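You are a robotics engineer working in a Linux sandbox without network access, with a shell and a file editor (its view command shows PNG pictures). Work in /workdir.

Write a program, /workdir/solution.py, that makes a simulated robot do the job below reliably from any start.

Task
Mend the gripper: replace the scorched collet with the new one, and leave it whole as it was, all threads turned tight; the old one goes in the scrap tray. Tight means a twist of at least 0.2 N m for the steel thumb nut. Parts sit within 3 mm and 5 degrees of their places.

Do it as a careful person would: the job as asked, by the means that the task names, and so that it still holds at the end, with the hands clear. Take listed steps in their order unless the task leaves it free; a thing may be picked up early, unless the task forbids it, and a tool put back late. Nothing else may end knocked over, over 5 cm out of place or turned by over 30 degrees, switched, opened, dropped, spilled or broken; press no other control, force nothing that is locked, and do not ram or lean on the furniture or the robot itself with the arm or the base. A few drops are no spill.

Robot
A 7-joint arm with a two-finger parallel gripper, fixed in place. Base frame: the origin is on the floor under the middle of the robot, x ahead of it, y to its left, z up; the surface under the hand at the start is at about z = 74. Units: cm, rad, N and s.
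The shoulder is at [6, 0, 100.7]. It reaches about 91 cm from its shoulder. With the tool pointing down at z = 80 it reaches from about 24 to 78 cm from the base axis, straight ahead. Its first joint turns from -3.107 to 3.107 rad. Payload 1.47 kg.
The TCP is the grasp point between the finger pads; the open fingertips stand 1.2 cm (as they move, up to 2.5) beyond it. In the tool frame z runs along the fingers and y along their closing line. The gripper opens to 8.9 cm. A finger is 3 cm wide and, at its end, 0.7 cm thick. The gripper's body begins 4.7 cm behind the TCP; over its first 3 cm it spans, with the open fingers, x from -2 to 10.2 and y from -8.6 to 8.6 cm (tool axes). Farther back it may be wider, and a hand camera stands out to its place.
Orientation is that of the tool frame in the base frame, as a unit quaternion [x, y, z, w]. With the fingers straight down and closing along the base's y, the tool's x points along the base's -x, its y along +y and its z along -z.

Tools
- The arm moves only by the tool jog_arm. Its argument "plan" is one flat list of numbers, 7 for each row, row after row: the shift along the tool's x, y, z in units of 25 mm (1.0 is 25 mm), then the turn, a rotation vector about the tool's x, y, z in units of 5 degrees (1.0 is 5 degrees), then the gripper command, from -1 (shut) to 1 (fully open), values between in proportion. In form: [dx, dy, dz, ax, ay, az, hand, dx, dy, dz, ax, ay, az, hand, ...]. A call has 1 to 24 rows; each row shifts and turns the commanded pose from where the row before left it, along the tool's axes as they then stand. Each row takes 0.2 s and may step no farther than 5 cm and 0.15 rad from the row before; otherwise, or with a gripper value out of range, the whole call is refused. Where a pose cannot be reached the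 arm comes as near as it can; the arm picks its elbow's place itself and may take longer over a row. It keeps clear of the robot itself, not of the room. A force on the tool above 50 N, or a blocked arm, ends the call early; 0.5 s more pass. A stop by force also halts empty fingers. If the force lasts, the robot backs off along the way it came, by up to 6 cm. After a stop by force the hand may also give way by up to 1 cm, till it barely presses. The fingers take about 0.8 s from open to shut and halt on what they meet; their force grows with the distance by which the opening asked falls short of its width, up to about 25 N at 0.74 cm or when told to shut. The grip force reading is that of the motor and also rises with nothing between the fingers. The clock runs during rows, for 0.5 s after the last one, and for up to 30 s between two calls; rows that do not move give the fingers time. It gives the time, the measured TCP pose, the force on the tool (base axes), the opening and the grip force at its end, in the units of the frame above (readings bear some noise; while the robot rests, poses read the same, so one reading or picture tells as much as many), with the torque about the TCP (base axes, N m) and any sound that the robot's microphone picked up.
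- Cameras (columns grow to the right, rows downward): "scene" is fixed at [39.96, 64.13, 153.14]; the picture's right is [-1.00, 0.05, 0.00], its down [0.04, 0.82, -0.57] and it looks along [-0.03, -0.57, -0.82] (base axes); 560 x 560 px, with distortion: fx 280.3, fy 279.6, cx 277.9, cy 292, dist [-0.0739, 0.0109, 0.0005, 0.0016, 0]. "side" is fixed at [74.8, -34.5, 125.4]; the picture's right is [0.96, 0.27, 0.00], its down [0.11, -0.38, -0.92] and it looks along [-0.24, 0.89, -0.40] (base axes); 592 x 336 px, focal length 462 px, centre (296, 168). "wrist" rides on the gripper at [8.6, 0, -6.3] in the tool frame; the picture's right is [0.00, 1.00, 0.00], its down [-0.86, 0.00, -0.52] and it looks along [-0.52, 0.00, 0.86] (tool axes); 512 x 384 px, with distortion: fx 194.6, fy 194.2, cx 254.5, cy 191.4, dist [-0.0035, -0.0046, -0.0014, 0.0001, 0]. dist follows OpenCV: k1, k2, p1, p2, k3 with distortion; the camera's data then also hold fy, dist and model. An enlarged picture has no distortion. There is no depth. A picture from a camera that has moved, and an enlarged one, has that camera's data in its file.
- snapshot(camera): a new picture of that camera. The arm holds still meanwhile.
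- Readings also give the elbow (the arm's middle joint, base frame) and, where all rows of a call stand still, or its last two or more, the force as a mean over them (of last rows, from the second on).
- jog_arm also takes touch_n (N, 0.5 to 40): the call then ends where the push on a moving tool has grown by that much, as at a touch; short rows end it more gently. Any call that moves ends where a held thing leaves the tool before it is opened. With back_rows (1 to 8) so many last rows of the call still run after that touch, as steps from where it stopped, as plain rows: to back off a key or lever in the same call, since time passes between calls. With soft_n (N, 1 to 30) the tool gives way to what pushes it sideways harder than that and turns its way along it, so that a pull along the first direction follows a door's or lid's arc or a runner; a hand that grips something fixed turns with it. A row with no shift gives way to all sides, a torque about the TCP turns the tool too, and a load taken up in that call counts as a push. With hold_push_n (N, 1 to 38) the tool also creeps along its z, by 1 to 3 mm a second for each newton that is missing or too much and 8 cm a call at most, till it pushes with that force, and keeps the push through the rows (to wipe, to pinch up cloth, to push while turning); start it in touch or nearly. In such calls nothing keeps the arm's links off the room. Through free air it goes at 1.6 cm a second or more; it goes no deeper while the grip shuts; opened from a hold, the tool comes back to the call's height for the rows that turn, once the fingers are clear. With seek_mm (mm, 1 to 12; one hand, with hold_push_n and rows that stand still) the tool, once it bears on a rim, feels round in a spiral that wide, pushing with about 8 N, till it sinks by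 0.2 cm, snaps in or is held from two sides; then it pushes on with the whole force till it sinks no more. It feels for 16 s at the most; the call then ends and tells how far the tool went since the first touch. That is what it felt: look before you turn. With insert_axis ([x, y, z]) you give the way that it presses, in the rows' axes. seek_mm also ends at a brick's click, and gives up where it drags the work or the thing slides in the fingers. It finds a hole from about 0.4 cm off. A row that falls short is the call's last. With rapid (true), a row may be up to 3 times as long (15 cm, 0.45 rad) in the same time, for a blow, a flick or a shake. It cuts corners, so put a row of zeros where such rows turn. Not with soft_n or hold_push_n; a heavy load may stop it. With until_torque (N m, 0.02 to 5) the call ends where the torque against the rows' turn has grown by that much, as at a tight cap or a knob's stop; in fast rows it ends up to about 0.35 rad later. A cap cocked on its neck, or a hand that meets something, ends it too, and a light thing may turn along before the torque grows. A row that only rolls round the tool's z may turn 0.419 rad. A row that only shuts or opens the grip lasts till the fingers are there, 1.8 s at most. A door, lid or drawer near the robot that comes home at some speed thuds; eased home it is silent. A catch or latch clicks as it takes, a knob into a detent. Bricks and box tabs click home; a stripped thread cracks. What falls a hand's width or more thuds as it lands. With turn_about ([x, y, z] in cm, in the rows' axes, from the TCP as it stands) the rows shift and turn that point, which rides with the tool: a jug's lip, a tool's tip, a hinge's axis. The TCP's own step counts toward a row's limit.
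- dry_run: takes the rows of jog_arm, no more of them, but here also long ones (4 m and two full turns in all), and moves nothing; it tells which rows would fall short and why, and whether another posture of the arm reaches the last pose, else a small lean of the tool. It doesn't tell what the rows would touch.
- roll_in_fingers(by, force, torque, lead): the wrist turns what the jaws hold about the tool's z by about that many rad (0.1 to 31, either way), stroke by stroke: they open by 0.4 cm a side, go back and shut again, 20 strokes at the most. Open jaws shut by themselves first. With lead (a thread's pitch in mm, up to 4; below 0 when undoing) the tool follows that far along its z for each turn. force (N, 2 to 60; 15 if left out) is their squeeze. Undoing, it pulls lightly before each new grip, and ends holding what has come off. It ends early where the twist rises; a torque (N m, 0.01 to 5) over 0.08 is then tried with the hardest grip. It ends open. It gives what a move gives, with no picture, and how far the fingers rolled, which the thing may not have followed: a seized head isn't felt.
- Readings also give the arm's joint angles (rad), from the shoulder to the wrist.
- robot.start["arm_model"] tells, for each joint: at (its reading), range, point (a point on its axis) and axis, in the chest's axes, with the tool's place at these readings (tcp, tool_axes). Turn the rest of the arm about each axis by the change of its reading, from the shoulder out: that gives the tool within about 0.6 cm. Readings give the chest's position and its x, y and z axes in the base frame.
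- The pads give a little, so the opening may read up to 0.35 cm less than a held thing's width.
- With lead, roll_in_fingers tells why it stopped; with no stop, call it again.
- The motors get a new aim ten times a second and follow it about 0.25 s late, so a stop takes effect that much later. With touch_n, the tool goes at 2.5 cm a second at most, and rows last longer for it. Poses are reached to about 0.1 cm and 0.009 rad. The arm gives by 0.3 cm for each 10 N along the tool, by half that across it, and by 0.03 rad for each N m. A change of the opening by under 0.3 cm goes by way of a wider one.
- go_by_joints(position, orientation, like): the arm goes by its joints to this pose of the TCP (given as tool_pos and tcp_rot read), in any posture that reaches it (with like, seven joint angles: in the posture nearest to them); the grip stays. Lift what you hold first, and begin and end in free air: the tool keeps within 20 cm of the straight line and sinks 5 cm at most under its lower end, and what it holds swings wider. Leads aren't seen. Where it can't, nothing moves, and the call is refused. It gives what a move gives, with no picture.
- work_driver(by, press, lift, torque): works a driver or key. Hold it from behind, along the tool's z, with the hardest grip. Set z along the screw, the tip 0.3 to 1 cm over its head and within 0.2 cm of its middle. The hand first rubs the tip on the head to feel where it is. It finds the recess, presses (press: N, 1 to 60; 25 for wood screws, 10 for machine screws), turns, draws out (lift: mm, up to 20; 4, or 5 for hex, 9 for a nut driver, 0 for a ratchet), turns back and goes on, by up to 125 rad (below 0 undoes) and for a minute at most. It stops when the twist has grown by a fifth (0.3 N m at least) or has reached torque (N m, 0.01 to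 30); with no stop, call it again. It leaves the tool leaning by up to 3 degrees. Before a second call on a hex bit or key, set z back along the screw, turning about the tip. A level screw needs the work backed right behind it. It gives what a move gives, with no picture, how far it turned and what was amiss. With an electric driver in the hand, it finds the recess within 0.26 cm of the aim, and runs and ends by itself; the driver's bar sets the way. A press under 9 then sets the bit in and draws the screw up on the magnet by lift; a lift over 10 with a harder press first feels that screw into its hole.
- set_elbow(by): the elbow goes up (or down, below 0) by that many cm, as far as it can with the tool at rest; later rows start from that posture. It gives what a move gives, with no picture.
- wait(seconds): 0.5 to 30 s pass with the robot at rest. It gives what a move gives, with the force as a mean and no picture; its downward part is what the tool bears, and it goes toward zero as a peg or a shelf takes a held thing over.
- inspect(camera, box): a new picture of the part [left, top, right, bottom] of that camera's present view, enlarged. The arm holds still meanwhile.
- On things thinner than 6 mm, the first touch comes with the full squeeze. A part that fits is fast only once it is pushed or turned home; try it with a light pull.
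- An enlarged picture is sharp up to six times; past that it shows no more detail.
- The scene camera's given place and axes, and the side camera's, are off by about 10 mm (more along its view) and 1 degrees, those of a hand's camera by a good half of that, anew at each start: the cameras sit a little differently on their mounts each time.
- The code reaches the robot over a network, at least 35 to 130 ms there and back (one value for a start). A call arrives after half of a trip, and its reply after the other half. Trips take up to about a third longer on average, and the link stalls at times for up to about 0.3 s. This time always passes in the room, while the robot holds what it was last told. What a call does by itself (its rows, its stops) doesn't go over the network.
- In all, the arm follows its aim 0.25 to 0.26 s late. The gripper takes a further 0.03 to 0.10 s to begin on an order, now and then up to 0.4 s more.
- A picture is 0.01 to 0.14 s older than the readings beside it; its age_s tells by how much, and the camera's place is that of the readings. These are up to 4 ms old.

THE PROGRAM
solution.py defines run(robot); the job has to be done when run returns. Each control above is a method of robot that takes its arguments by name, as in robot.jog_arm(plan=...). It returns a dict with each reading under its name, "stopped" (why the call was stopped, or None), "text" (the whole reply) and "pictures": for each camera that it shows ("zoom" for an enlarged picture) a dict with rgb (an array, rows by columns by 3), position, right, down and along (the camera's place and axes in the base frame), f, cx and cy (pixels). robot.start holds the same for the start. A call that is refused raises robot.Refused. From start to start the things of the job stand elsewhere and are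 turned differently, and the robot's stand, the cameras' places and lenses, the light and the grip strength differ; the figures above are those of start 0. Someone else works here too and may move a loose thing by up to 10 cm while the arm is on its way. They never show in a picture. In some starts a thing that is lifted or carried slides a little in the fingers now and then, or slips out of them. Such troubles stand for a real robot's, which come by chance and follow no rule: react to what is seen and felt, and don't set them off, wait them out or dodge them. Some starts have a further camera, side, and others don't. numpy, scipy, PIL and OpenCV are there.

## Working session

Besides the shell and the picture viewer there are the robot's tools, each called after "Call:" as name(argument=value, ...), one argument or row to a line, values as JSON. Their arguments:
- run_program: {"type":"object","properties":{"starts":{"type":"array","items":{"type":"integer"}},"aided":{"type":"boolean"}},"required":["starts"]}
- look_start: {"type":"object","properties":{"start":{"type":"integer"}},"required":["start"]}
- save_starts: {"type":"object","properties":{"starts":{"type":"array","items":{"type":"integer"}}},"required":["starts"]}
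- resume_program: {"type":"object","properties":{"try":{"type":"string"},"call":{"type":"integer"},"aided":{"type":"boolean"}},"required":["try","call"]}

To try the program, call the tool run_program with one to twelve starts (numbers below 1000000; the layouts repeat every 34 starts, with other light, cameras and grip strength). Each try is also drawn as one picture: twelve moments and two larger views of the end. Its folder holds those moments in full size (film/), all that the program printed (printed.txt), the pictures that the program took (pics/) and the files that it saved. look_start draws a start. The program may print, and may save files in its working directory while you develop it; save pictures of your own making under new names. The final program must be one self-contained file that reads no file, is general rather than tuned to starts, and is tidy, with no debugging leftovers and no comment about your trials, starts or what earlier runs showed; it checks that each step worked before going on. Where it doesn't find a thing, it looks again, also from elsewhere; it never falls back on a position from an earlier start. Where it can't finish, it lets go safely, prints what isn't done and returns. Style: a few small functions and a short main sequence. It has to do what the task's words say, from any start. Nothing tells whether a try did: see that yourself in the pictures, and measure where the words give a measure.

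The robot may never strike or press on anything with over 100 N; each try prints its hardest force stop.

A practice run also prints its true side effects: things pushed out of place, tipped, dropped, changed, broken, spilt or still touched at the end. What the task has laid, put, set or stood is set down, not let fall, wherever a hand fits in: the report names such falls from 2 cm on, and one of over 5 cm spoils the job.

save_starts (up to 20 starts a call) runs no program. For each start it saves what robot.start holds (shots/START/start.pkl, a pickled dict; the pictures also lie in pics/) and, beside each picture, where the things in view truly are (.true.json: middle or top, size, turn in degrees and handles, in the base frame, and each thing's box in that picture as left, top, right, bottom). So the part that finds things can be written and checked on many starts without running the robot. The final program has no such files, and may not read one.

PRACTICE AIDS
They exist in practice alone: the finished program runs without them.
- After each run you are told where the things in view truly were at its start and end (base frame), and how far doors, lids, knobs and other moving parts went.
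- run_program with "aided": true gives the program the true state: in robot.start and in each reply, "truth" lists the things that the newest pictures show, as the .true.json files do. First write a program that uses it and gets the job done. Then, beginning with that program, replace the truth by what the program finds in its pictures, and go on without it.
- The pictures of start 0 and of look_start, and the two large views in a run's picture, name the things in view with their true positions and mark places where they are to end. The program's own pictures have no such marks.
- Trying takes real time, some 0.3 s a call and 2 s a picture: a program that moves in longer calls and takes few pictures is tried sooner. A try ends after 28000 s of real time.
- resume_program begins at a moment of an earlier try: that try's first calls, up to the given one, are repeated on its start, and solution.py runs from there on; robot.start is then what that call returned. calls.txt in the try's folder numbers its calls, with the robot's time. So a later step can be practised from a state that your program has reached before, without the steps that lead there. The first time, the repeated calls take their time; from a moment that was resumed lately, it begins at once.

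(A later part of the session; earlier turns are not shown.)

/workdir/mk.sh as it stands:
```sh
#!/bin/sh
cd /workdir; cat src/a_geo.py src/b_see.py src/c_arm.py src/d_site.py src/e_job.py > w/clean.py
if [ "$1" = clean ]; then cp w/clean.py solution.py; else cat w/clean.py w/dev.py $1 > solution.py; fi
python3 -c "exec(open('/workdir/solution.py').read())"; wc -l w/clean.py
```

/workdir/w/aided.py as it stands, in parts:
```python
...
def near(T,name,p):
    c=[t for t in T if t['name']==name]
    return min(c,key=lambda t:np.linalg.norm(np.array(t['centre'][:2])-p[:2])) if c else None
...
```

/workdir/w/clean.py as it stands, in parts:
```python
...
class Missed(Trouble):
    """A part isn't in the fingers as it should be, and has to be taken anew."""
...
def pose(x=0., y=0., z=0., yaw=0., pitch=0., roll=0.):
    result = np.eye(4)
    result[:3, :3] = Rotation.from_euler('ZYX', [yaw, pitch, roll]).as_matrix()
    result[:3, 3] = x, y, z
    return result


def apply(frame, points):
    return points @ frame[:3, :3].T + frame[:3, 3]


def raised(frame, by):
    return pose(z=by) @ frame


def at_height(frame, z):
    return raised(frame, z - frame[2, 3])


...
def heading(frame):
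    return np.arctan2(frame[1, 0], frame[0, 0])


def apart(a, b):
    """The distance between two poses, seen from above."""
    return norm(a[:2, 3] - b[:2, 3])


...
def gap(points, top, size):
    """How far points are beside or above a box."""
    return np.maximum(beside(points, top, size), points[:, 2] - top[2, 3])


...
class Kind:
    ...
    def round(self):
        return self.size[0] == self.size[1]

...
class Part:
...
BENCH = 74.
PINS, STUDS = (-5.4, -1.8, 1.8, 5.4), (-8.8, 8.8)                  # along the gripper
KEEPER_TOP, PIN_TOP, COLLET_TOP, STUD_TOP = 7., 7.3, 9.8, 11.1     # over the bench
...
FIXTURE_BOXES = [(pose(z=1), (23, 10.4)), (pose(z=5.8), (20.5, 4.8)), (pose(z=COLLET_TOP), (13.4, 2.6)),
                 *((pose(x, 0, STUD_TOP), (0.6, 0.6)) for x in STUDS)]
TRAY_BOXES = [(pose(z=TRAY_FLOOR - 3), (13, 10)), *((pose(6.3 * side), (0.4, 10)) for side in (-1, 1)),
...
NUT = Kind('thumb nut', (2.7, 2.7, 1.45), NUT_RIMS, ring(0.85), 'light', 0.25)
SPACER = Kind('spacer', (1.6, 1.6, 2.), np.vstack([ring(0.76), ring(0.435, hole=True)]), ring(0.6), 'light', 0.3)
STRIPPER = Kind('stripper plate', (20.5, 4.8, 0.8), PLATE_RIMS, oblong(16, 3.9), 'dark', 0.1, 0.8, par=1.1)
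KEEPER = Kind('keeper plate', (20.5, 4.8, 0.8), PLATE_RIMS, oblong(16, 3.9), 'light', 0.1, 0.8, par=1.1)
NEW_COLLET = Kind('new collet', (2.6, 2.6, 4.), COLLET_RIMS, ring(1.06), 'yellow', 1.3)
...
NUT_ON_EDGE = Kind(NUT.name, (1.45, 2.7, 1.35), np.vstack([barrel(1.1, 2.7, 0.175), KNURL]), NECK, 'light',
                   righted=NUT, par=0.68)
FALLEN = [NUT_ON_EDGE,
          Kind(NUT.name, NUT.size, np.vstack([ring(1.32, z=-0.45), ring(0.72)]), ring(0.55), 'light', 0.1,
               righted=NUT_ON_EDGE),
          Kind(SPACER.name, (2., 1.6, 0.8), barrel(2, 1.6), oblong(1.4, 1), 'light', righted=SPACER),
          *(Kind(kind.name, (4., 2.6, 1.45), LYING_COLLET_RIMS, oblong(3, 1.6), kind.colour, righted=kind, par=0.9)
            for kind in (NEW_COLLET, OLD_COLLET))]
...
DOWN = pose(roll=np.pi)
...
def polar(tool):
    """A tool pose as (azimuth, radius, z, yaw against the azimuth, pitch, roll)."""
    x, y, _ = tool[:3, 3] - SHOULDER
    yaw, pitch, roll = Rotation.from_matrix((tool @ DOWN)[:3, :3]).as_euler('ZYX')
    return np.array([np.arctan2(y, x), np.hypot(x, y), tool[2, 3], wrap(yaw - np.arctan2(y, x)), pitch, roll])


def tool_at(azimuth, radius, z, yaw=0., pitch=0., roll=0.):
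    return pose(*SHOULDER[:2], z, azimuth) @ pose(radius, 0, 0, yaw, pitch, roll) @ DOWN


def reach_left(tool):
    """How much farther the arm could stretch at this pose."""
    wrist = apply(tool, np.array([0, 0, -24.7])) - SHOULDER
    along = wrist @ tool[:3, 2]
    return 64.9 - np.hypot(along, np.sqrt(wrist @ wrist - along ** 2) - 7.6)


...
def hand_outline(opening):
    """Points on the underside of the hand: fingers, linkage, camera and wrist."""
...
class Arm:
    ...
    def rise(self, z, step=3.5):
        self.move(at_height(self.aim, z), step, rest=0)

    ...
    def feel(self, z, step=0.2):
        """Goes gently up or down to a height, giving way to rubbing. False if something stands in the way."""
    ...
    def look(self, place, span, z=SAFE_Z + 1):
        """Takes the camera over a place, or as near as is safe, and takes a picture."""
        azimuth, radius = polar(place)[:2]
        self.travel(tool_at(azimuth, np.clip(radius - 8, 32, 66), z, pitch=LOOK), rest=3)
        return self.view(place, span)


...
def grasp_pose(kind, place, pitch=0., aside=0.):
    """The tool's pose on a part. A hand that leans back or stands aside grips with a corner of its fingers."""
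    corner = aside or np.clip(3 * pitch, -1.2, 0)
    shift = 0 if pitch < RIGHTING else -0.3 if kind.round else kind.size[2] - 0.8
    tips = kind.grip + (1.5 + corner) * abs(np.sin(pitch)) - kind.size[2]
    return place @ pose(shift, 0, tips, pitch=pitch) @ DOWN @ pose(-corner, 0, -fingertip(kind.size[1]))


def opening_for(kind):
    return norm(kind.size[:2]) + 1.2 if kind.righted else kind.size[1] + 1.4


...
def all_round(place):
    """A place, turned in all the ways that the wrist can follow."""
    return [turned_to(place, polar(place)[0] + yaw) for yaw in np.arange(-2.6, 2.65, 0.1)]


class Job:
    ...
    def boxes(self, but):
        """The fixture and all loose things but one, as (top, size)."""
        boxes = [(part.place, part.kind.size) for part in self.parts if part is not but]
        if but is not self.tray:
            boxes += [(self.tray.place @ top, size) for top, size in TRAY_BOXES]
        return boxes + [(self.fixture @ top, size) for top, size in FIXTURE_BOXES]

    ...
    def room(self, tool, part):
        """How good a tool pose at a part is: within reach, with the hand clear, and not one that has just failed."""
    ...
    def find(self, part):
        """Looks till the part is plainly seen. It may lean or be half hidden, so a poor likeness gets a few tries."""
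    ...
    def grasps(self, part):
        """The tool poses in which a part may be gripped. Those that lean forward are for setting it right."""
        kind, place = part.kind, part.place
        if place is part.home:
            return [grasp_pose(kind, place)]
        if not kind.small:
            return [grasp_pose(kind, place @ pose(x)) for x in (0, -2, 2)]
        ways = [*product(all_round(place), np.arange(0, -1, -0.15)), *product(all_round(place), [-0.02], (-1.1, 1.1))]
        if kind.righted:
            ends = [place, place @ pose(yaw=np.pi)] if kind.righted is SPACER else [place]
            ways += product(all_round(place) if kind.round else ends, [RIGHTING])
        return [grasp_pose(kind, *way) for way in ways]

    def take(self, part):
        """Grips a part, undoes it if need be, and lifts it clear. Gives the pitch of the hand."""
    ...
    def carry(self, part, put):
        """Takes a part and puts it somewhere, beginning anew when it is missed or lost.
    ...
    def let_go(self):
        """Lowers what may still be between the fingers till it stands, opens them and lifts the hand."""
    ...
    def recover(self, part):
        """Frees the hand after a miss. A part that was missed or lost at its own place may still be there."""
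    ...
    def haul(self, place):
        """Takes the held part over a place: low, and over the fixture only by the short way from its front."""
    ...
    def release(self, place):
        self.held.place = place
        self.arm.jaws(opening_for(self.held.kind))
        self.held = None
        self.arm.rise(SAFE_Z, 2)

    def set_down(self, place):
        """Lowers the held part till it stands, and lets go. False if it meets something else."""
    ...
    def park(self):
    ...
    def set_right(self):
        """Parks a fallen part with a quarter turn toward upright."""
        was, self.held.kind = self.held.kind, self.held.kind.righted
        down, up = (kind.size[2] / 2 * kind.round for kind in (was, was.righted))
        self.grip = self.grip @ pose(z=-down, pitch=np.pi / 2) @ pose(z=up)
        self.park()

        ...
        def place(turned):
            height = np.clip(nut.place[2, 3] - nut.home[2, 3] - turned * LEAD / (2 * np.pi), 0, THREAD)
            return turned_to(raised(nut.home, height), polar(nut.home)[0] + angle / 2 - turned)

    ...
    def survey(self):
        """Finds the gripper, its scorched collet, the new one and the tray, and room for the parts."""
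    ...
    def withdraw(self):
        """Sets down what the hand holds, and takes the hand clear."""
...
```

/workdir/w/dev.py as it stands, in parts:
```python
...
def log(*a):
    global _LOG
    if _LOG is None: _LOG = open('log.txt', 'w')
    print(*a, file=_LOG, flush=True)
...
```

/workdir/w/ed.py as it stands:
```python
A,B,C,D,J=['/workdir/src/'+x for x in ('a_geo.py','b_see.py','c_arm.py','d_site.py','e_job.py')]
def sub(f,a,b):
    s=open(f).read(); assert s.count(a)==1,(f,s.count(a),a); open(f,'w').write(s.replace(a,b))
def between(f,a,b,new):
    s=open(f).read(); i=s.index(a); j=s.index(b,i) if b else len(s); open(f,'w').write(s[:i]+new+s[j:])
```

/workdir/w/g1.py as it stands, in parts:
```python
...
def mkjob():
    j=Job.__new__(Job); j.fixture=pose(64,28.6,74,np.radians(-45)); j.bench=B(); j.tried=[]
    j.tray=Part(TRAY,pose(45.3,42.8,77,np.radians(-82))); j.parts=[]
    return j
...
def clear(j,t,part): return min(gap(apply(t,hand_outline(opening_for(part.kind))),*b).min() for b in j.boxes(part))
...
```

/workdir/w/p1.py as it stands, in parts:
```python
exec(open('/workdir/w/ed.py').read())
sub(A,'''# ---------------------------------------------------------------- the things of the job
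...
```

View /workdir/w/m.png

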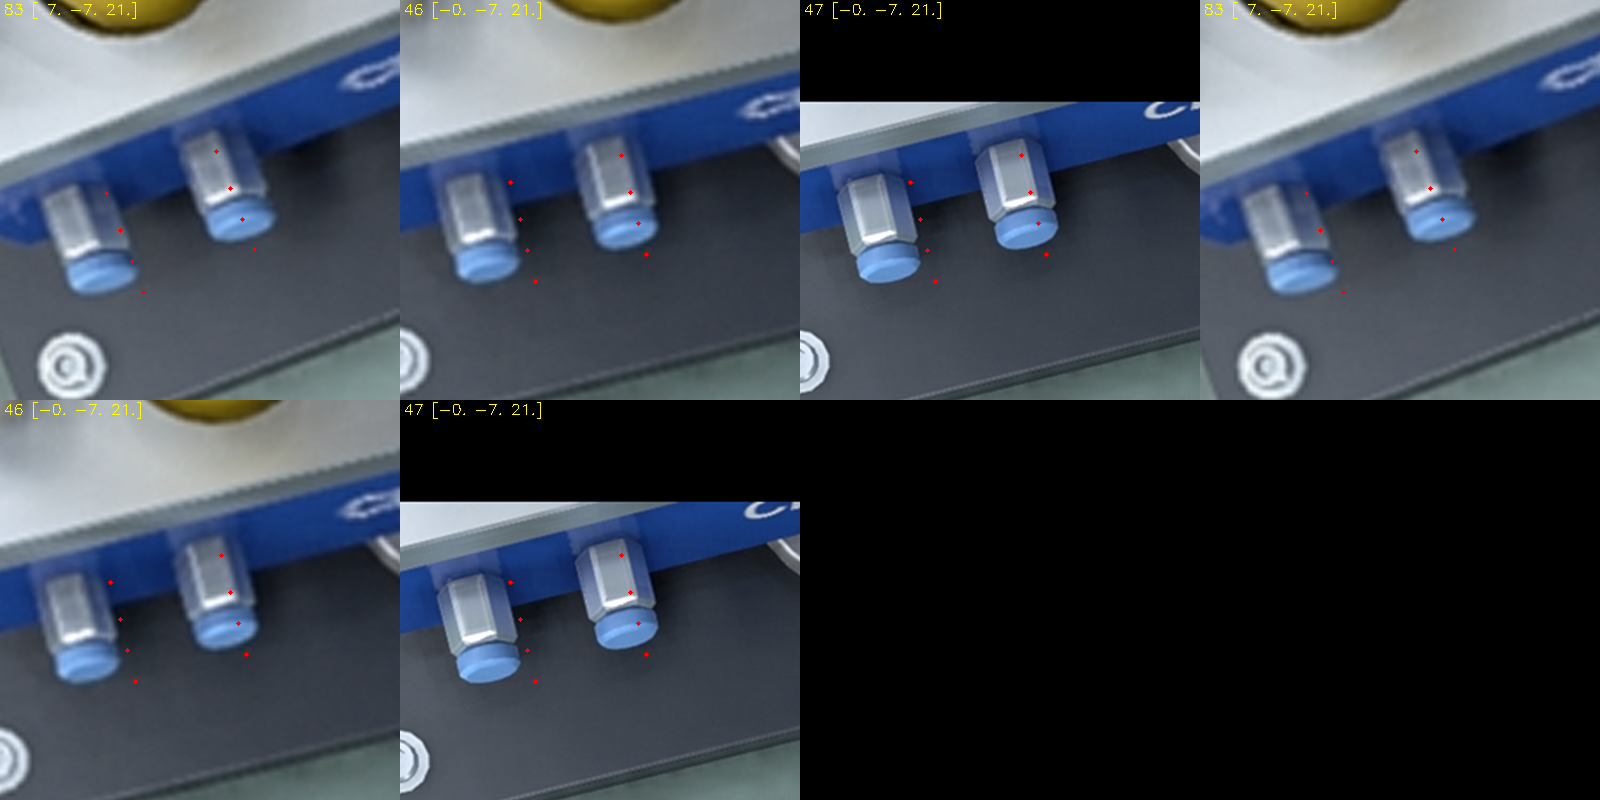

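```bash
cd /workdir && python3 - <<'E'
exec(open('/workdir/w/ed.py').read())
sub(A,"""                 *((pose(x, 0, STUD_TOP), (0.6, 0.6)) for x in STUDS)]""","""                 (pose(-7.25, -3, 5.1), (3.4, 1.3)), *((pose(x, 0, STUD_TOP), (0.6, 0.6)) for x in STUDS)]""")
E
./mk.sh clean; cp w/clean.py w/clean_box.py
python3 - <<'E'
exec(open('/workdir/w/ed.py').read())
sub(J,"""    corner = aside or np.clip(3 * pitch, -1.2, 0)
""","""    lean = abs(np.sin(pitch))
    corner = min(aside, (kind.size[2] - kind.grip - 0.35) / lean - 1.5) if aside else np.clip(3 * pitch, -1.2, 0)
""")
sub(J,"(1.5 + corner) * abs(np.sin(pitch))","(1.5 + corner) * lean")
sub(J,"""        ways = [*product(all_round(place), np.arange(0, -1, -0.15)), *product(all_round(place), [-0.02], (-1.1, 1.1))]
""","""        turns, pitches = all_round(place), np.arange(0, -1, -0.15)
        ways = [*product(turns, pitches), *product(turns, pitches - 0.02, [1.1]), *product(turns, [-0.02], [-1.1])]
""")
sub(J,"product(all_round(place) if kind.round else ends","product(turns if kind.round else ends")
E
./mk.sh clean
cat > w/g3.py <<'E'
import sys
src=open('/workdir/w/g1.py').read().split("if __name__")[0]
exec(src); exec(open(sys.argv[1]).read())
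j=mkjob(); F=j.fixture
S=FALLEN[2]; LC=FALLEN[3]
full=[Part(KEEPER,F@pose(z=7)),Part(STRIPPER,F@pose(z=9.8)),Part(NUT,F@pose(-8.8,0,11.25))]
for kind,yaw,others in [(NUT,0,full),(FALLEN[1],0,full),(NUT_ON_EDGE,.45,full),(SPACER,0,full[:1]),(S,0,full[:1]),(LC,0,[])]:
  for y in (-3,-3.5,-4,-4.6):
    out=[]
    for x in (-10.5,-7.5,-5.16,5,8.8):
        w=F@pose(x,y,1+kind.size[2],yaw)
        part=Part(kind,w); j.parts=[part]+others
        g=max(j.grasps(part),key=lambda t:j.room(t,part))
        out.append('p%5.2f y%4.1f o%4.1f c%5.2f'%(polar(g)[4],polar(g)[3],apart(g,w),clear(j,g,part)))
    print(kind.name[:6].ljust(6),kind.size[0],y,'\t',' | '.join(out),flush=True)
for r in (60,66,70,74,78,82,86):
    w=tool_at(0,r,78)@DOWN; part=Part(NEW_COLLET,w); j.parts=[part]; t0=time.process_time()
    g=max(j.grasps(part),key=lambda t:j.room(t,part))
    print(r,'p%5.2f y%4.1f o%4.1f reach %5.2f'%(polar(g)[4],polar(g)[3],apart(g,w),reach_left(g)),round(time.process_time()-t0,1))
E
python3 w/g3.py w/clean_box.py > w/o5.txt & python3 w/g3.py w/clean.py; wait; echo OLD; cat w/o5.txt
```

```text
1074 w/clean.py
1076 w/clean.py
thumb  2.7 -3 	 p-0.62 y-0.8 o 1.4 c 0.34 | p-0.32 y 0.4 o 1.8 c-0.25 | p-0.17 y 0.2 o 1.5 c-0.55 | p-0.32 y 0.4 o 1.8 c 0.07 | p-0.32 y 0.6 o 1.8 c 0.35
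thumb  2.7 -3.5 	 p-0.62 y-0.7 o 1.4 c 0.65 | p-0.47 y 0.2 o 1.5 c 0.07 | p-0.32 y 0.5 o 1.8 c-0.15 | p-0.32 y 0.4 o 1.8 c 0.57 | p-0.32 y 0.5 o 1.8 c 0.55
thumb  2.7 -4 	 p-0.02 y 2.3 o 1.1 c 0.35 | p-0.47 y 0.1 o 1.5 c 0.20 | p-0.32 y 0.3 o 1.8 c 0.07 | p-0.32 y 0.3 o 1.8 c 0.59 | p-0.32 y 0.3 o 1.8 c 0.59
thumb  2.7 -4.6 	 p-0.62 y-0.3 o 1.4 c 0.84 | p-0.47 y 0.0 o 1.5 c 0.33 | p-0.47 y 0.5 o 1.5 c 0.45 | p-0.47 y 0.3 o 1.5 c 0.68 | p-0.47 y 0.4 o 1.5 c 0.68
thumb  2.7 -3 	 p 0.45 y 2.4 o 0.8 c 0.40 | p-0.47 y 0.2 o 1.8 c-0.07 | p-0.32 y 0.5 o 1.8 c-0.46 | p-0.32 y 0.4 o 1.8 c 0.07 | p-0.47 y 0.9 o 1.8 c 0.44
thumb  2.7 -3.5 	 p 0.45 y 2.4 o 0.8 c 0.54 | p-0.47 y 0.2 o 1.8 c 0.30 | p 0.45 y-2.6 o 0.8 c-1.27 | p-0.32 y 0.4 o 1.8 c 0.50 | p 0.45 y-2.3 o 0.8 c 0.30
thumb  2.7 -4 	 p 0.45 y 2.5 o 0.8 c 0.63 | p-0.47 y 0.2 o 1.8 c 0.56 | p-0.47 y 0.5 o 1.8 c 0.27 | p-0.47 y 0.4 o 1.8 c 0.64 | p 0.45 y-2.3 o 0.8 c 0.30
thumb  2.7 -4.6 	 p 0.45 y 2.4 o 0.8 c 0.53 | p-0.47 y 0.0 o 1.8 c 0.61 | p-0.47 y 0.4 o 1.8 c 0.61 | p 0.45 y-2.6 o 0.8 c 0.29 | p 0.45 y-2.3 o 0.8 c 0.30
thumb  1.45 -3 	 p-0.62 y-0.8 o 1.4 c 0.27 | p-0.32 y 0.4 o 1.8 c-0.25 | p-0.32 y 0.5 o 1.8 c-0.48 | p-0.32 y 0.4 o 1.8 c 0.07 | p-0.32 y 0.6 o 1.8 c 0.27
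thumb  1.45 -3.5 	 p-0.62 y-0.7 o 1.4 c 0.69 | p-0.47 y 0.2 o 1.5 c 0.08 | p-0.32 y 0.4 o 1.8 c-0.25 | p-0.32 y 0.4 o 1.8 c 0.50 | p-0.32 y 0.5 o 1.8 c 0.50
thumb  1.45 -4 	 p-0.47 y-0.3 o 1.5 c 0.49 | p-0.47 y 0.1 o 1.5 c 0.22 | p-0.32 y 0.3 o 1.8 c 0.08 | p-0.32 y 0.4 o 1.8 c 0.53 | p-0.32 y 0.5 o 1.8 c 0.53
thumb  1.45 -4.6 	 p-0.62 y-0.3 o 1.4 c 0.89 | p-0.47 y 0.0 o 1.5 c 0.41 | p-0.47 y 0.5 o 1.5 c 0.44 | p-0.47 y 0.3 o 1.5 c 0.60 | p-0.47 y 0.4 o 1.5 c 0.60
spacer 1.6 -3 	 p-0.02 y 2.2 o 1.0 c 0.33 | p-0.02 y-0.1 o 1.1 c-0.48 | p-0.47 y 0.3 o 2.1 c-0.39 | p-0.47 y 0.4 o 2.1 c 0.22 | p-0.47 y 0.5 o 2.1 c 0.21
spacer 1.6 -3.5 	 p-0.32 y-0.6 o 1.8 c 0.61 | p-0.17 y-0.1 o 1.5 c-0.15 | p-0.47 y 0.6 o 2.1 c 0.02 | p-0.32 y 0.4 o 1.8 c 0.57 | p-0.32 y 0.4 o 1.8 c 0.57
spacer 1.6 -4 	 p-0.47 y-0.4 o 2.1 c 0.88 | p-0.47 y 0.2 o 2.1 c 0.04 | p-0.32 y 0.5 o 1.8 c 0.34 | p-0.47 y 0.3 o 2.1 c 0.67 | p-0.47 y 0.3 o 2.1 c 0.67
spacer 1.6 -4.6 	 p-0.47 y-0.2 o 2.1 c 1.01 | p-0.47 y 0.2 o 2.1 c 0.56 | p-0.32 y 0.4 o 1.8 c 0.71 | p-0.47 y 0.4 o 2.1 c 1.00 | p-0.47 y 0.5 o 2.1 c 1.01
spacer 2.0 -3 	 p-0.02 y 2.0 o 1.0 c 0.24 | p-0.02 y-0.1 o 1.1 c-0.43 | p 0.00 y 0.3 o 0.0 c-1.06 | p 0.00 y 0.4 o 0.0 c-0.97 | p-0.02 y-2.4 o 1.0 c 0.23
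spacer 2.0 -3.5 	 p-0.02 y 2.0 o 1.0 c 0.24 | p-0.17 y 0.2 o 0.7 c-0.27 | p 0.00 y 0.3 o 0.0 c-0.73 | p-0.02 y-2.6 o 1.0 c 0.10 | p-0.02 y 0.4 o 1.1 c 0.25
spacer 2.0 -4 	 p-0.02 y-0.1 o 1.1 c 0.28 | p 0.00 y-0.1 o 0.0 c-0.65 | p-0.02 y 0.4 o 1.1 c-0.30 | p-0.02 y-2.6 o 1.0 c 0.24 | p-0.02 y 0.4 o 1.1 c 0.27
spacer 2.0 -4.6 	 p-0.32 y-0.5 o 0.3 c 0.43 | p-0.92 y 0.1 o 1.3 c 0.11 | p 0.00 y 0.1 o 0.0 c-0.45 | p-0.02 y-2.4 o 1.0 c 0.24 | p-0.17 y 0.3 o 0.7 c 0.36
new co 4.0 -3 	 p 0.00 y 2.4 o 0.0 c 0.55 | p-0.32 y 0.2 o 1.8 c 0.27 | p-0.17 y 0.2 o 1.5 c-0.54 | p-0.32 y 0.4 o 1.8 c 0.28 | p 0.00 y-2.2 o 0.0 c 0.53
new co 4.0 -3.5 	 p 0.00 y 2.4 o 0.0 c 0.55 | p-0.32 y 0.2 o 1.8 c 0.55 | p-0.32 y 0.4 o 1.8 c 0.00 | p-0.32 y 0.4 o 1.8 c 0.55 | p 0.00 y-2.3 o 0.0 c 0.55
new co 4.0 -4 	 p 0.00 y 2.4 o 0.0 c 0.55 | p-0.47 y 0.2 o 1.7 c 0.75 | p-0.32 y 0.4 o 1.8 c 0.50 | p-0.47 y 0.4 o 1.7 c 0.76 | p 0.00 y-2.3 o 0.0 c 0.55
new co 4.0 -4.6 	 p 0.00 y 2.4 o 0.0 c 0.55 | p-0.47 y 0.3 o 1.7 c 0.85 | p-0.32 y 0.3 o 1.8 c 0.79 | p-0.47 y 0.3 o 1.7 c 0.85 | p 0.00 y-2.2 o 0.0 c 0.55
60 p 0.00 y 0.0 o 0.0 reach 12.47 0.5
66 p 0.00 y 0.0 o 0.0 reach  6.47 0.5
70 p-0.15 y 0.0 o 0.1 reach  6.03 0.6
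74 p-0.30 y 0.0 o 0.1 reach  5.32 0.6
78 p-0.45 y 0.0 o 0.0 reach  4.38 0.7
82 p-0.60 y 0.0 o 0.4 reach  3.20 0.7
86 p-0.90 y 0.0 o 1.2 reach  2.74 0.6
OLD
thumb  2.7 -3 	 p-0.02 y 2.2 o 1.1 c 0.14 | p 0.00 y 0.0 o 0.0 c-1.37 | p 0.00 y 0.2 o 0.0 c-1.37 | p 0.00 y 0.4 o 0.0 c-1.37 | p-0.02 y-2.1 o 1.1 c-0.28
thumb  2.7 -3.5 	 p-0.02 y 2.3 o 1.1 c 0.35 | p-0.15 y 0.2 o 0.1 c-0.76 | p-0.15 y 0.3 o 0.1 c-0.91 | p-0.02 y-2.6 o 1.1 c-0.46 | p-0.02 y-2.3 o 1.1 c 0.13
thumb  2.7 -4 	 p-0.02 y 2.3 o 1.1 c 0.35 | p-0.90 y 0.2 o 1.2 c-0.05 | p-0.15 y 0.2 o 0.1 c-0.63 | p-0.02 y-2.6 o 1.1 c 0.06 | p-0.02 y-2.4 o 1.1 c 0.35
thumb  2.7 -4.6 	 p 0.00 y 2.6 o 0.0 c 0.35 | p-0.90 y 0.1 o 1.2 c 0.23 | p-0.90 y 0.5 o 1.2 c-0.14 | p-0.02 y-2.6 o 1.1 c 0.35 | p-0.02 y-2.3 o 1.1 c 0.35
thumb  2.7 -3 	 p 0.45 y 2.4 o 0.8 c 0.40 | p-0.90 y 0.1 o 1.2 c-0.58 | p 0.45 y-2.6 o 0.8 c-1.78 | p 0.45 y-2.6 o 0.8 c-1.34 | p 0.45 y-2.2 o 0.8 c 0.08
thumb  2.7 -3.5 	 p 0.45 y 2.4 o 0.8 c 0.54 | p 0.45 y-2.6 o 0.8 c-1.37 | p 0.45 y-2.6 o 0.8 c-1.27 | p 0.45 y-2.6 o 0.8 c-0.83 | p 0.45 y-2.3 o 0.8 c 0.30
thumb  2.7 -4 	 p 0.45 y 2.5 o 0.8 c 0.63 | p 0.45 y-2.6 o 0.8 c-0.87 | p 0.45 y-2.6 o 0.8 c-0.77 | p 0.45 y-2.6 o 0.8 c-0.32 | p 0.45 y-2.3 o 0.8 c 0.30
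thumb  2.7 -4.6 	 p 0.45 y 2.4 o 0.8 c 0.53 | p-0.75 y 0.2 o 0.8 c 0.26 | p 0.45 y-2.6 o 0.8 c-0.16 | p 0.45 y-2.6 o 0.8 c 0.29 | p 0.45 y-2.3 o 0.8 c 0.30
thumb  1.45 -3 	 p-0.02 y 2.2 o 1.1 c 0.14 | p-0.15 y 0.1 o 0.1 c-1.03 | p 0.00 y 0.1 o 0.0 c-1.47 | p 0.00 y 0.3 o 0.0 c-1.47 | p-0.02 y-2.1 o 1.1 c-0.28
thumb  1.45 -3.5 	 p-0.02 y 2.3 o 1.1 c 0.27 | p-0.15 y 0.2 o 0.1 c-0.75 | p-0.15 y 0.3 o 0.1 c-0.91 | p-0.02 y-2.6 o 1.1 c-0.46 | p-0.02 y-2.3 o 1.1 c 0.13
thumb  1.45 -4 	 p-0.75 y-0.6 o 0.8 c 0.44 | p-0.90 y 0.2 o 1.2 c-0.04 | p-0.15 y 0.2 o 0.1 c-0.73 | p-0.02 y-2.6 o 1.1 c 0.06 | p-0.02 y-2.4 o 1.1 c 0.27
thumb  1.45 -4.6 	 p-0.60 y-0.5 o 0.4 c 0.46 | p-0.90 y 0.1 o 1.2 c 0.23 | p-0.90 y 0.5 o 1.2 c-0.10 | p-0.02 y-2.5 o 1.1 c 0.27 | p-0.02 y-2.2 o 1.1 c 0.27
spacer 1.6 -3 	 p-0.02 y 2.2 o 1.0 c 0.33 | p-0.02 y-0.1 o 1.1 c-0.48 | p 0.00 y 0.3 o 0.0 c-1.05 | p 0.00 y 0.4 o 0.0 c-0.97 | p-0.02 y 0.5 o 1.1 c 0.02
spacer 1.6 -3.5 	 p-0.02 y 2.2 o 1.0 c 0.33 | p 0.00 y 0.3 o 0.0 c-0.69 | p 0.00 y 0.3 o 0.0 c-0.73 | p-0.02 y-2.6 o 1.0 c 0.15 | p-0.02 y 0.4 o 1.1 c 0.31
spacer 1.6 -4 	 p-0.02 y-0.1 o 1.1 c 0.36 | p 0.00 y-0.1 o 0.0 c-0.58 | p-0.02 y 0.4 o 1.1 c-0.30 | p-0.02 y-2.6 o 1.0 c 0.33 | p-0.02 y 0.3 o 1.1 c 0.35
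spacer 1.6 -4.6 	 p 0.00 y 2.6 o 0.0 c 0.33 | p-0.02 y 0.5 o 1.1 c 0.06 | p 0.00 y 0.1 o 0.0 c-0.52 | p-0.02 y-2.4 o 1.0 c 0.33 | p 0.00 y 0.4 o 0.0 c 0.33
spacer 2.0 -3 	 p-0.02 y 2.0 o 1.0 c 0.24 | p-0.02 y-0.1 o 1.1 c-0.43 | p 0.00 y 0.3 o 0.0 c-1.06 | p 0.00 y 0.4 o 0.0 c-0.97 | p-0.02 y-2.4 o 1.0 c 0.23
spacer 2.0 -3.5 	 p-0.02 y 2.0 o 1.0 c 0.24 | p-0.02 y 0.1 o 1.1 c-0.28 | p 0.00 y 0.3 o 0.0 c-0.73 | p-0.02 y-2.6 o 1.0 c 0.10 | p-0.02 y 0.4 o 1.1 c 0.25
spacer 2.0 -4 	 p-0.02 y-0.1 o 1.1 c 0.28 | p 0.00 y-0.1 o 0.0 c-0.65 | p-0.02 y 0.4 o 1.1 c-0.30 | p-0.02 y-2.6 o 1.0 c 0.24 | p-0.02 y 0.4 o 1.1 c 0.27
spacer 2.0 -4.6 	 p-0.75 y-0.5 o 0.8 c 0.51 | p-0.02 y 0.5 o 1.1 c 0.07 | p 0.00 y 0.1 o 0.0 c-0.45 | p-0.02 y-2.4 o 1.0 c 0.24 | p-0.02 y 0.4 o 1.1 c 0.28
new co 4.0 -3 	 p 0.00 y 2.4 o 0.0 c 0.55 | p 0.00 y 0.1 o 0.0 c-0.58 | p 0.00 y 0.3 o 0.0 c-1.08 | p 0.00 y 0.4 o 0.0 c-0.98 | p 0.00 y-2.2 o 0.0 c 0.53
new co 4.0 -3.5 	 p 0.00 y 2.4 o 0.0 c 0.55 | p-0.90 y 0.1 o 1.2 c 0.04 | p 0.00 y 0.3 o 0.0 c-0.73 | p-0.02 y-2.6 o 1.1 c 0.06 | p 0.00 y-2.3 o 0.0 c 0.55
new co 4.0 -4 	 p 0.00 y 2.4 o 0.0 c 0.55 | p-0.90 y 0.2 o 1.2 c 0.20 | p-0.02 y 0.4 o 1.1 c-0.30 | p-0.02 y-2.6 o 1.1 c 0.48 | p 0.00 y-2.3 o 0.0 c 0.55
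new co 4.0 -4.6 	 p 0.00 y 2.4 o 0.0 c 0.55 | p-0.75 y 0.2 o 0.8 c 0.41 | p 0.00 y 0.1 o 0.0 c-0.31 | p-0.02 y-2.5 o 1.1 c 0.55 | p 0.00 y-2.2 o 0.0 c 0.55
60 p 0.00 y 0.0 o 0.0 reach 12.47 0.3
66 p 0.00 y 0.0 o 0.0 reach  6.47 0.3
70 p-0.15 y 0.0 o 0.1 reach  6.03 0.3
74 p-0.30 y 0.0 o 0.1 reach  5.32 0.3
78 p-0.45 y 0.0 o 0.0 reach  4.38 0.4
82 p-0.60 y 0.0 o 0.4 reach  3.20 0.4
86 p-0.90 y 0.0 o 1.2 reach  2.74 0.4
```

```bash
cd /workdir && python3 - <<'E'
exec(open('/workdir/w/ed.py').read())
sub(J,"min(aside, (kind.size[2] - kind.grip - 0.35) / lean - 1.5)","min(aside, 0.5 * kind.size[2] / lean - 1.5)")
E
cat > w/x7.py <<'E'

# ---- parts on the base's ledge
import random
SEED = 1
def _true(job, part, near):
    job.arm.look(near, 14)
    c = [t for t in _T['truth'] if part.kind.name in t['name'] and 'centre' in t and t['centre'][2] < 80]
    c = [t for t in c if all(norm(np.array(t['centre'][:2]) - p.place[:2, 3]) > 0.5 for p in job.parts if p is not part)]
    return min(c, key=lambda t: norm(np.array(t['centre'][:2]) - near[:2, 3])) if c else None
_W = dict(takes=[], force=None)
_grasps7 = Job.grasps
def _grasps8(self, part):
    if _W['force']: return [grasp_pose(part.kind, p, _W['force'], 1.1) for p in all_round(part.place) if abs(polar(p)[3]) < 1]
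    return _grasps7(self, part)
Job.grasps = _grasps8
def _clear(job, t, part): return min(gap(apply(t, hand_outline(opening_for(part.kind))), *b).min() for b in job.boxes(part))
def _cycle(job, part, rnd):
    arm = job.arm
    for _ in range(rnd.choice([0, 1, 1, 1])):
        def drop():
            spot = at_height(part.spot, job.fixture[2, 3] + part.kind.size[2])
            tilt = -1.15 - polar(arm.tool)[4]
            ways = [p @ pose(pitch=tilt) for p in all_round(spot) if abs(polar(p)[3]) < 1.3]
            part.place = spot
            ways = sorted(ways, key=lambda p: -job.room(raised(p, 1.2) @ inv(job.grip), part))[:8]
            job.haul(raised(rnd.choice(ways), 1.2))
            arm.feel(BENCH - 2, 0.3); arm.rise(arm.z + 0.2)
            job.release(spot)
        job.carry(part, drop)
    if part.place is part.home: job.carry(part, job.park)
    job.find(part)
    if part.kind is NUT_ON_EDGE and rnd.random() < 0.4:
        part.place = part.place @ pose(0.35, yaw=np.pi)
        try:
            if job.take(part) > 0.4: job.set_right()
            else: job.park()
        except Missed: job.recover(part)
    _W['takes'] = []
    for _ in range(3):
        job.find(part)
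        _W['force'] = rnd.choice([-0.32, -0.47]) if part.kind.size[2] > 1 else -0.02
        try:
            job.take(part)
            for k in range(60):
                p = job.fixture @ pose(rnd.choice([-1, 1]) * rnd.uniform(4.3, 8.5), rnd.uniform(-4.4, -3), 1 + part.kind.size[2])
                p = max(all_round(p), key=lambda q: _clear(job, q @ inv(job.grip), part) - 9 * (abs(polar(q @ inv(job.grip))[3]) > 2.5))
                if _clear(job, p @ inv(job.grip), part) > 0.1: break
            if not job.set_down(p): log('WALL harness: not set down'); _W['force'] = None; job.park(); return
            break
        except Missed: job.recover(part)
        finally: _W['force'] = None
    t = _true(job, part, part.place)
    n = len(_SHOTS) - 1; t0 = _T['t']; pre = _W['takes']; _W['takes'] = []
    desc = '%s shot %d %s %s' % (part.kind.name, n, pre, t and (apply(inv(job.fixture), np.array(t['centre'])).round(1).tolist(), t['tilt'], round(t['yaw'] - np.degrees(heading(job.fixture))) % 360))
    log('WALLCASE', desc)
    def put():
        if polar(arm.tool)[4] < -0.01: job.park(); raise Missed('again')
        job.park()
    try: job.carry(part, put); res = 'ok'
    except Trouble as e: res = 'FAILED %s' % e; job.let_go()
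    log('WALL', desc, res, 'in %.0f s' % (_T['t'] - t0), _W['takes'])
    return res
_take6 = Job.take
def _take7(self, part):
    try: r = _take6(self, part)
    except Missed as e: _W['takes'].append('%.2f %s' % (polar(self.tried[-1])[4], str(e)[-22:])); raise
    _W['takes'].append(round(float(r), 2)); return r
Job.take = _take7
def _main(robot):
    job = Job(robot); job.survey()
    rnd = random.Random(int(abs(job.arm.mount).sum() * 1e6) + SEED)
    def cycles(part, n):
        for _ in range(n):
            if _T['t'] > 3000: return
            try: res = _cycle(job, part, rnd)
            except Trouble as e: log('WALL harness trouble', e); res = 'x'; job.let_go()
            if res not in (None, 'ok'): return
    job.carry(job.new, job.park)
    cycles(job.stack[-1], 5)
    for part in job.stack[::-1][1:3]: job.carry(part, job.park)
    cycles(job.stack[2], 3)
    cycles(job.new, 2)
    job.withdraw()
_run = _main
E
./mk.sh w/x7.py
```

```text
1076 w/clean.py
```

Call:
run_program(
  starts=[28,3,14,19,26,31],
  aided=true,
)

```text
start 28: the simulator could not run this start; take another

start 3: the simulator could not run this start; take another

start 14: the simulator could not run this start; take another

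start 19: the simulator could not run this start; take another

start 26: the simulator could not run this start; take another

start 31: the simulator could not run this start; take another
```

```bash
cd /workdir; grep '^WALL ' runs/038_*/log.txt | sed 's/runs.038_//; s/.log.txt:WALL//' | cut -c1-330
```

```text
start14 thumb nut shot 24 [-0.47] ([8.2, -4.1, 1.7], 0, 313) ok in 76 s [-0.32, 0.0]
start14 harness: not set down
start14 thumb nut shot 42 [-0.47] ([4.4, -4.0, 1.7], 180, 66) ok in 120 s [-0.32, 0.45, 0.0]
start19 thumb nut shot 30 [-0.47] ([5.2, -4.0, 2.3], 90, 358) ok in 130 s [0.45, '0.00 the fingers are empty', 0.0]
start19 thumb nut shot 42 [-0.47] ([7.7, -4.3, 1.7], 180, 226) ok in 146 s [-0.47, 0.45, 0.45, 0.0]
start26 thumb nut shot 24 [-0.32] ([5.8, -3.1, 2.2], 51, 294) ok in 223 s [-0.32, 0.0]
start26 thumb nut shot 63 [-0.32] ([7.9, -3.7, 1.7], 0, 285) ok in 70 s [-0.32, 0.0]
start28 harness: not set down
start28 thumb nut shot 37 [-0.47, -0.47, -0.47] ([6.0, -4.1, 1.7], 0, 251) ok in 98 s [-0.32, '0.00 the fingers are empty', 0.0]
start28 thumb nut shot 51 [-0.32] ([5.2, -3.9, 1.7], 0, 193) ok in 69 s [-0.32, 0.0]
start28 harness: not set down
start3 harness: not set down
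start3 thumb nut shot 29 [-0.47] ([6.1, -4.0, 1.7], 0, 265) ok in 72 s [-0.32, 0.0]
start31 thumb nut shot 24 [-0.47] ([4.6, -3.8, 1.7], 0, 345) ok in 76 s [-0.32, 0.0]
start31 thumb nut shot 33 [-0.47] ([5.8, -4.1, 1.7], 180, 351) ok in 165 s [-0.32, 0.45, 0.45, 0.0]
start31 harness: not set down
```

```bash
cd /workdir && ls -la --time-style=full-iso runs/038_*/ | head -40; for d in runs/038_*; do tail -1 $d/log.txt | cut -c1-200; done; df -h /workdir /tmp | cat; free -m; du -sh runs w; for d in runs/038_*; do grep -B22 'not set down' $d/log.txt | grep -E 'SET_DOWN|touch|feel' | cut -c1-210; grep '^ calibrate' $d/log.txt | cut -c1-140; done
```

```text
runs/038_start14/:
total 212
drwxr-xr-x   4 agent agent   4096 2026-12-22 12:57:57.442796380 +0000 .
drwxr-xr-x 221 agent agent  12288 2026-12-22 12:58:29.050794961 +0000 ..
drwxr-xr-x   2 agent agent  20480 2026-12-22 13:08:18.207759164 +0000 .link
-rw-r--r--   1 agent agent 113625 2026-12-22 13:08:18.198768503 +0000 log.txt
drwxr-xr-x   2 agent agent   4096 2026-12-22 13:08:18.019340306 +0000 pics
-rw-r--r--   1 agent agent      0 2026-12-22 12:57:56.552461321 +0000 printed.txt
-rw-r--r--   1 agent agent  61284 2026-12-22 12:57:56.123685765 +0000 solution.py

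runs/038_start19/:
total 208
drwxr-xr-x   4 agent agent   4096 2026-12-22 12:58:30.002794918 +0000 .
drwxr-xr-x 221 agent agent  12288 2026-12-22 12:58:29.050794961 +0000 ..
drwxr-xr-x   2 agent agent  20480 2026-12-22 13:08:17.713578180 +0000 .link
-rw-r--r--   1 agent agent 105083 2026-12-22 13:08:17.702768525 +0000 log.txt
drwxr-xr-x   2 agent agent   4096 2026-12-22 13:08:06.340816341 +0000 pics
-rw-r--r--   1 agent agent      0 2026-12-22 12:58:29.451798404 +0000 printed.txt
-rw-r--r--   1 agent agent  61284 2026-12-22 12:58:29.057906340 +0000 solution.py

runs/038_start26/:
total 228
drwxr-xr-x   4 agent agent   4096 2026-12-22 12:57:57.454796380 +0000 .
drwxr-xr-x 221 agent agent  12288 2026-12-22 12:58:29.050794961 +0000 ..
drwxr-xr-x   2 agent agent  20480 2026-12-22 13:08:17.818702226 +0000 .link
-rw-r--r--   1 agent agent 130968 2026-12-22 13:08:17.810768520 +0000 log.txt
drwxr-xr-x   2 agent agent   4096 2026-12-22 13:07:59.569536755 +0000 pics
-rw-r--r--   1 agent agent      0 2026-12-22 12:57:56.602796418 +0000 printed.txt
-rw-r--r--   1 agent agent  61284 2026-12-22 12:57:56.241951866 +0000 solution.py

runs/038_start28/:
total 228
drwxr-xr-x   4 agent agent   4096 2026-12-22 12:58:22.930795235 +0000 .
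drwxr-xr-x 221 agent agent  12288 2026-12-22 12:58:29.050794961 +0000 ..
drwxr-xr-x   2 agent agent  20480 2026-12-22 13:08:16.803172802 +0000 .link
-rw-r--r--   1 agent agent 126707 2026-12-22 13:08:16.794768566 +0000 log.txt
drwxr-xr-x   2 agent agent   4096 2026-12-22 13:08:08.476732879 +0000 pics
-rw-r--r--   1 agent agent      0 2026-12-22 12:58:22.368162187 +0000 printed.txt
-rw-r--r--   1 agent agent  61284 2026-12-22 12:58:21.970143624 +0000 solution.py

  recognise thumb nut LYING [53.31 33.23 76.37][43.1  0.   0. ] -> 0.34 [55.65 33.37 76.37][138.7   0.    0. ] truth [([57.8, 34.9, 84.5], -45.0, 0), ([51.1, 8.6, 74.7], 0.0, 180)] (0.1s)
     . 898.1 [-10.22  47.96  84.33][102.5 -65.9   0.9] aim [-0.01  0.   -0.01] F [0.3, 0.3, -0.7] Tz 0.01 w 4.12 0.1 q3 -0.051 q5 0.166 q7 0.054 ez 122.24 
     . 803.7 [38.62 27.33 76.44][  9.8 -64.4   0.3] aim [0. 0. 0.] F [-0.1, 0.2, 0.1] Tz -0.01 w 2.64 28.0 q3 1.117 q5 -2.506 q7 2.541 ez 118.86 {'stopped': "stopped in row 11: touch; the commanded po
  sightings thumb nut LYING [59.75 31.47 74.05][-45.   0.   0.]  -> ['[53.67 40.24 76.5 ][-45.   0.   0.]', '[68.37 25.39 76.5 ][-45.   0.   0.]', '[61.59 34.16 76.4 ][-46.2   0.    0. ]', '[74.38 29.
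  recognise thumb nut LYING [ 87.35 -28.09  75.36][55.2  0.   0. ] -> 0.56 [ 88.15 -30.1   75.36][68.9  0.   0. ] ERR [ 27.65 -13.9   -9.14] yaw -90.0 tilt 0 (0.1s)
  HAUL 947.8 [16.61 45.56 75.49][71.2  0.   0. ]
Filesystem      Size  Used Avail Use% Mounted on
/dev/vda        252G  4.2G   77G   6% /
/dev/vda        252G  4.2G   77G   6% /
               total        used        free      shared  buff/cache   available
Mem:            3984         359        3430          13         426        3625
Swap:              0           0           0
2.7G	runs
14M	w
   feel 77.15623842473062 0.3 -> True z 77.10 (0.0s)
   feel 81.7482537162627 0.4 -> True z 81.60 (0.0s)
 SET_DOWN 494.2 [56.63 29.8  76.47][59.1  0.   0. ]
     . 504.0 [56.1 28.7 81.2][ 58.9 -27.1   0.3] aim [0. 0. 0.] F [-0.1, 0.0, -0.6] Tz -0.04 w 2.68 27.4 q3 0.511 q5 0.272 q7 -0.871 ez 125.25 {'stopped': "stopped in row 20: touch; the commanded pose now lies 
     . 505.1 [56.07 28.71 81.18][ 58.9 -27.1   0.3] aim [0. 0. 0.] F [-0.3, -0.5, 0.0] Tz 0.0 w 2.68 28.7 q3 0.511 q5 0.271 q7 -0.869 ez 125.17 {'stopped': "stopped in row 3: touch; the commanded pose now lies 
   feel 78.94252945602531 0.5 -> False z 81.18 (0.0s)
     . 506.5 [56.02 28.78 81.19][ 58.9 -27.1   0.3] aim [0. 0. 0.] F [0.3, -0.1, 0.6] Tz 0.04 w 2.68 27.6 q3 0.513 q5 0.271 q7 -0.869 ez 124.78 {'stopped': "stopped in row 4: touch; the commanded pose now lies 
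   feel 76.64252945602531 0.12 -> False z 81.19 (0.0s)
 calibrate [64.34 27.88 83.8 ][-45.8   0.    0. ] -> [63.99 28.64 83.82][-45.   0.   0.] truth [([64.0, 28.6, 83.4], -45.0, 0)] (1.4s)
 calibrate [25.23 60.52 83.8 ][-1.3  0.   0. ] -> [25.03 60.5  83.79][-0.  0.  0.] truth [([25.0, 60.5, 83.4], 0.0, 0)] (1.4s)
 calibrate [57.17 43.04 83.8 ][-45.4   0.    0. ] -> [56.92 42.77 83.84][-45.   0.   0.] truth [([56.9, 42.8, 83.4], -45.0, 0)] (1.5s)
   feel 77.03656047442148 0.3 -> True z 77.04 (0.0s)
   feel 82.20244231308847 0.4 -> True z 82.20 (0.0s)
 SET_DOWN 378.2 [56.01 38.16 76.5 ][8.7 0.  0. ]
     . 389.4 [55.24 37.31 81.64][ 47.4 -27.2   0.1] aim [0. 0. 0.] F [-0.3, 0.3, 0.5] Tz 0.02 w 2.59 27.5 q3 0.159 q5 0.155 q7 -0.358 ez 124.0 {'stopped': "stopped in row 21: touch; the commanded pose now lies 
     . 390.4 [55.14 37.25 81.61][ 47.4 -27.2   0.1] aim [0. 0. 0.] F [0.3, 0.7, 0.2] Tz 0.02 w 2.59 28.4 q3 0.162 q5 0.155 q7 -0.358 ez 124.0 {'stopped': "stopped in row 3: touch; the commanded pose now lies on
   feel 78.95118375842931 0.5 -> False z 81.61 (0.0s)
     . 392.1 [55.16 37.24 81.6 ][ 47.5 -27.5   0.1] aim [0. 0. 0.] F [0.4, -0.4, 1.1] Tz 0.01 w 2.59 28.4 q3 0.173 q5 0.157 q7 -0.367 ez 124.4 {'stopped': "stopped in row 5: touch; the commanded pose now lies o
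   feel 76.65118375842931 0.12 -> False z 81.60 (0.0s)
   feel 77.08656047442146 0.3 -> True z 76.96 (0.0s)
   feel 81.55283158230564 0.4 -> True z 81.46 (0.0s)
 SET_DOWN 749.9 [54.98 38.53 76.4 ][-178.6    0.     0. ]
     . 759.5 [53.93 37.9  81.02][ 30.  -26.8   0.1] aim [0. 0. 0.] F [-0.7, -0.4, -0.2] Tz -0.02 w 2.74 27.7 q3 -0.159 q5 -0.051 q7 0.23 ez 124.16 {'stopped': "stopped in row 20: touch; the commanded pose now l
     . 760.8 [53.86 37.91 80.29][ 30.  -26.8   0.1] aim [0. 0. 0.] F [-1.8, -1.3, 1.0] Tz 0.05 w 1.55 27.8 q3 -0.157 q5 -0.049 q7 0.232 ez 123.89 {'stopped': "stopped in row 4: touch; the commanded pose now lie
     . 762.6 [53.87 37.89 80.25][ 30.  -26.8   0.1] aim [0. 0. 0.] F [-2.5, -1.7, -0.5] Tz -0.01 w 1.55 27.7 q3 -0.157 q5 -0.049 q7 0.232 ez 123.89 {'stopped': "stopped in row 2: touch; the commanded pose now l
   feel 78.74162165212184 0.5 -> False z 80.25 (0.0s)
     . 763.9 [53.88 37.88 80.28][ 30.  -26.9   0.2] aim [0. 0. 0.] F [-1.2, -0.9, 0.4] Tz 0.0 w 1.55 27.8 q3 -0.159 q5 -0.051 q7 0.234 ez 123.89 {'stopped': "stopped in row 4: touch; the commanded pose now lies
   feel 76.44162165212184 0.12 -> False z 80.28 (0.0s)
 calibrate [64.17 36.28 83.8 ][-44.6   0.    0. ] -> [63.99 35.71 83.85][-45.   0.   0.] truth [([64.0, 35.7, 83.4], -45.0, 0)] (1.6s)
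   feel 77.1475914955993 0.3 -> True z 77.22 (0.0s)
   feel 81.84264220631498 0.4 -> True z 81.86 (0.0s)
 SET_DOWN 335.3 [ 56.37 -17.76  76.46][3.5 0.  0. ]
     . 344.8 [ 55.36 -17.85  81.29][  3.2 -26.6  -0. ] aim [0. 0. 0.] F [-0.8, 1.6, 1.2] Tz 0.03 w 2.68 24.0 q3 0.557 q5 0.426 q7 -0.873 ez 127.38 {'stopped': "stopped in row 20: touch; the commanded pose now l
     . 345.9 [ 55.31 -17.97  81.28][  3.2 -26.6  -0. ] aim [0. 0. 0.] F [-1.0, 0.5, 0.2] Tz 0.0 w 2.68 23.7 q3 0.559 q5 0.426 q7 -0.876 ez 127.38 {'stopped': "stopped in row 2: touch; the commanded pose now lie
   feel 79.03332418688345 0.5 -> False z 81.28 (0.0s)
     . 347.4 [ 55.31 -17.97  81.28][  3.2 -26.5   0.1] aim [0. 0. 0.] F [-0.2, 0.6, 0.1] Tz 0.02 w 2.68 24.0 q3 0.555 q5 0.424 q7 -0.873 ez 127.38 {'stopped': "stopped in row 4: touch; the commanded pose now li
   feel 76.73332418688345 0.12 -> False z 81.28 (0.0s)
 calibrate [ 60.94 -24.74  83.8 ][-89.7   0.    0. ] -> [ 60.5  -24.99  83.81][-90.1   0.    0. ] truth [([60.5, -25.0, 83.4], -90.0, 0)] (1
   feel 77.17911130186447 0.3 -> True z 77.06 (0.0s)
   feel 81.74612519194777 0.4 -> True z 81.81 (0.0s)
 SET_DOWN 848.9 [48.96 38.11 76.49][47.3  0.   0. ]
     . 859.2 [48.29 37.21 81.66][ 47.2 -27.    0.1] aim [0. 0. 0.] F [-1.1, 0.2, 0.9] Tz 0.01 w 2.64 27.8 q3 0.042 q5 0.36 q7 -0.424 ez 126.19 {'stopped': "stopped in row 20: touch; the commanded pose now lies 
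     . 860.3 [48.25 37.15 81.66][ 47.3 -27.    0. ] aim [0. 0. 0.] F [-0.4, -0.6, 1.6] Tz -0.02 w 2.64 28.2 q3 0.045 q5 0.358 q7 -0.424 ez 126.19 {'stopped': "stopped in row 3: touch; the commanded pose now lie
   feel 78.94501318527541 0.5 -> False z 81.66 (0.0s)
     . 862.0 [48.24 37.18 81.65][ 47.  -27.2   0.2] aim [0. 0. 0.] F [-0.5, -0.2, 0.6] Tz 0.0 w 2.64 27.9 q3 0.052 q5 0.361 q7 -0.426 ez 126.19 {'stopped': "stopped in row 5: touch; the commanded pose now lies 
   feel 76.64501318527542 0.12 -> False z 81.65 (0.0s)
 calibrate [56.37 35.47 83.8 ][-44.6   0.    0. ] -> [56.92 35.7  83.84][-44.9   0.    0. ] truth [([56.9, 35.7, 83.4], -45.0, 0)] (1.5s)
```

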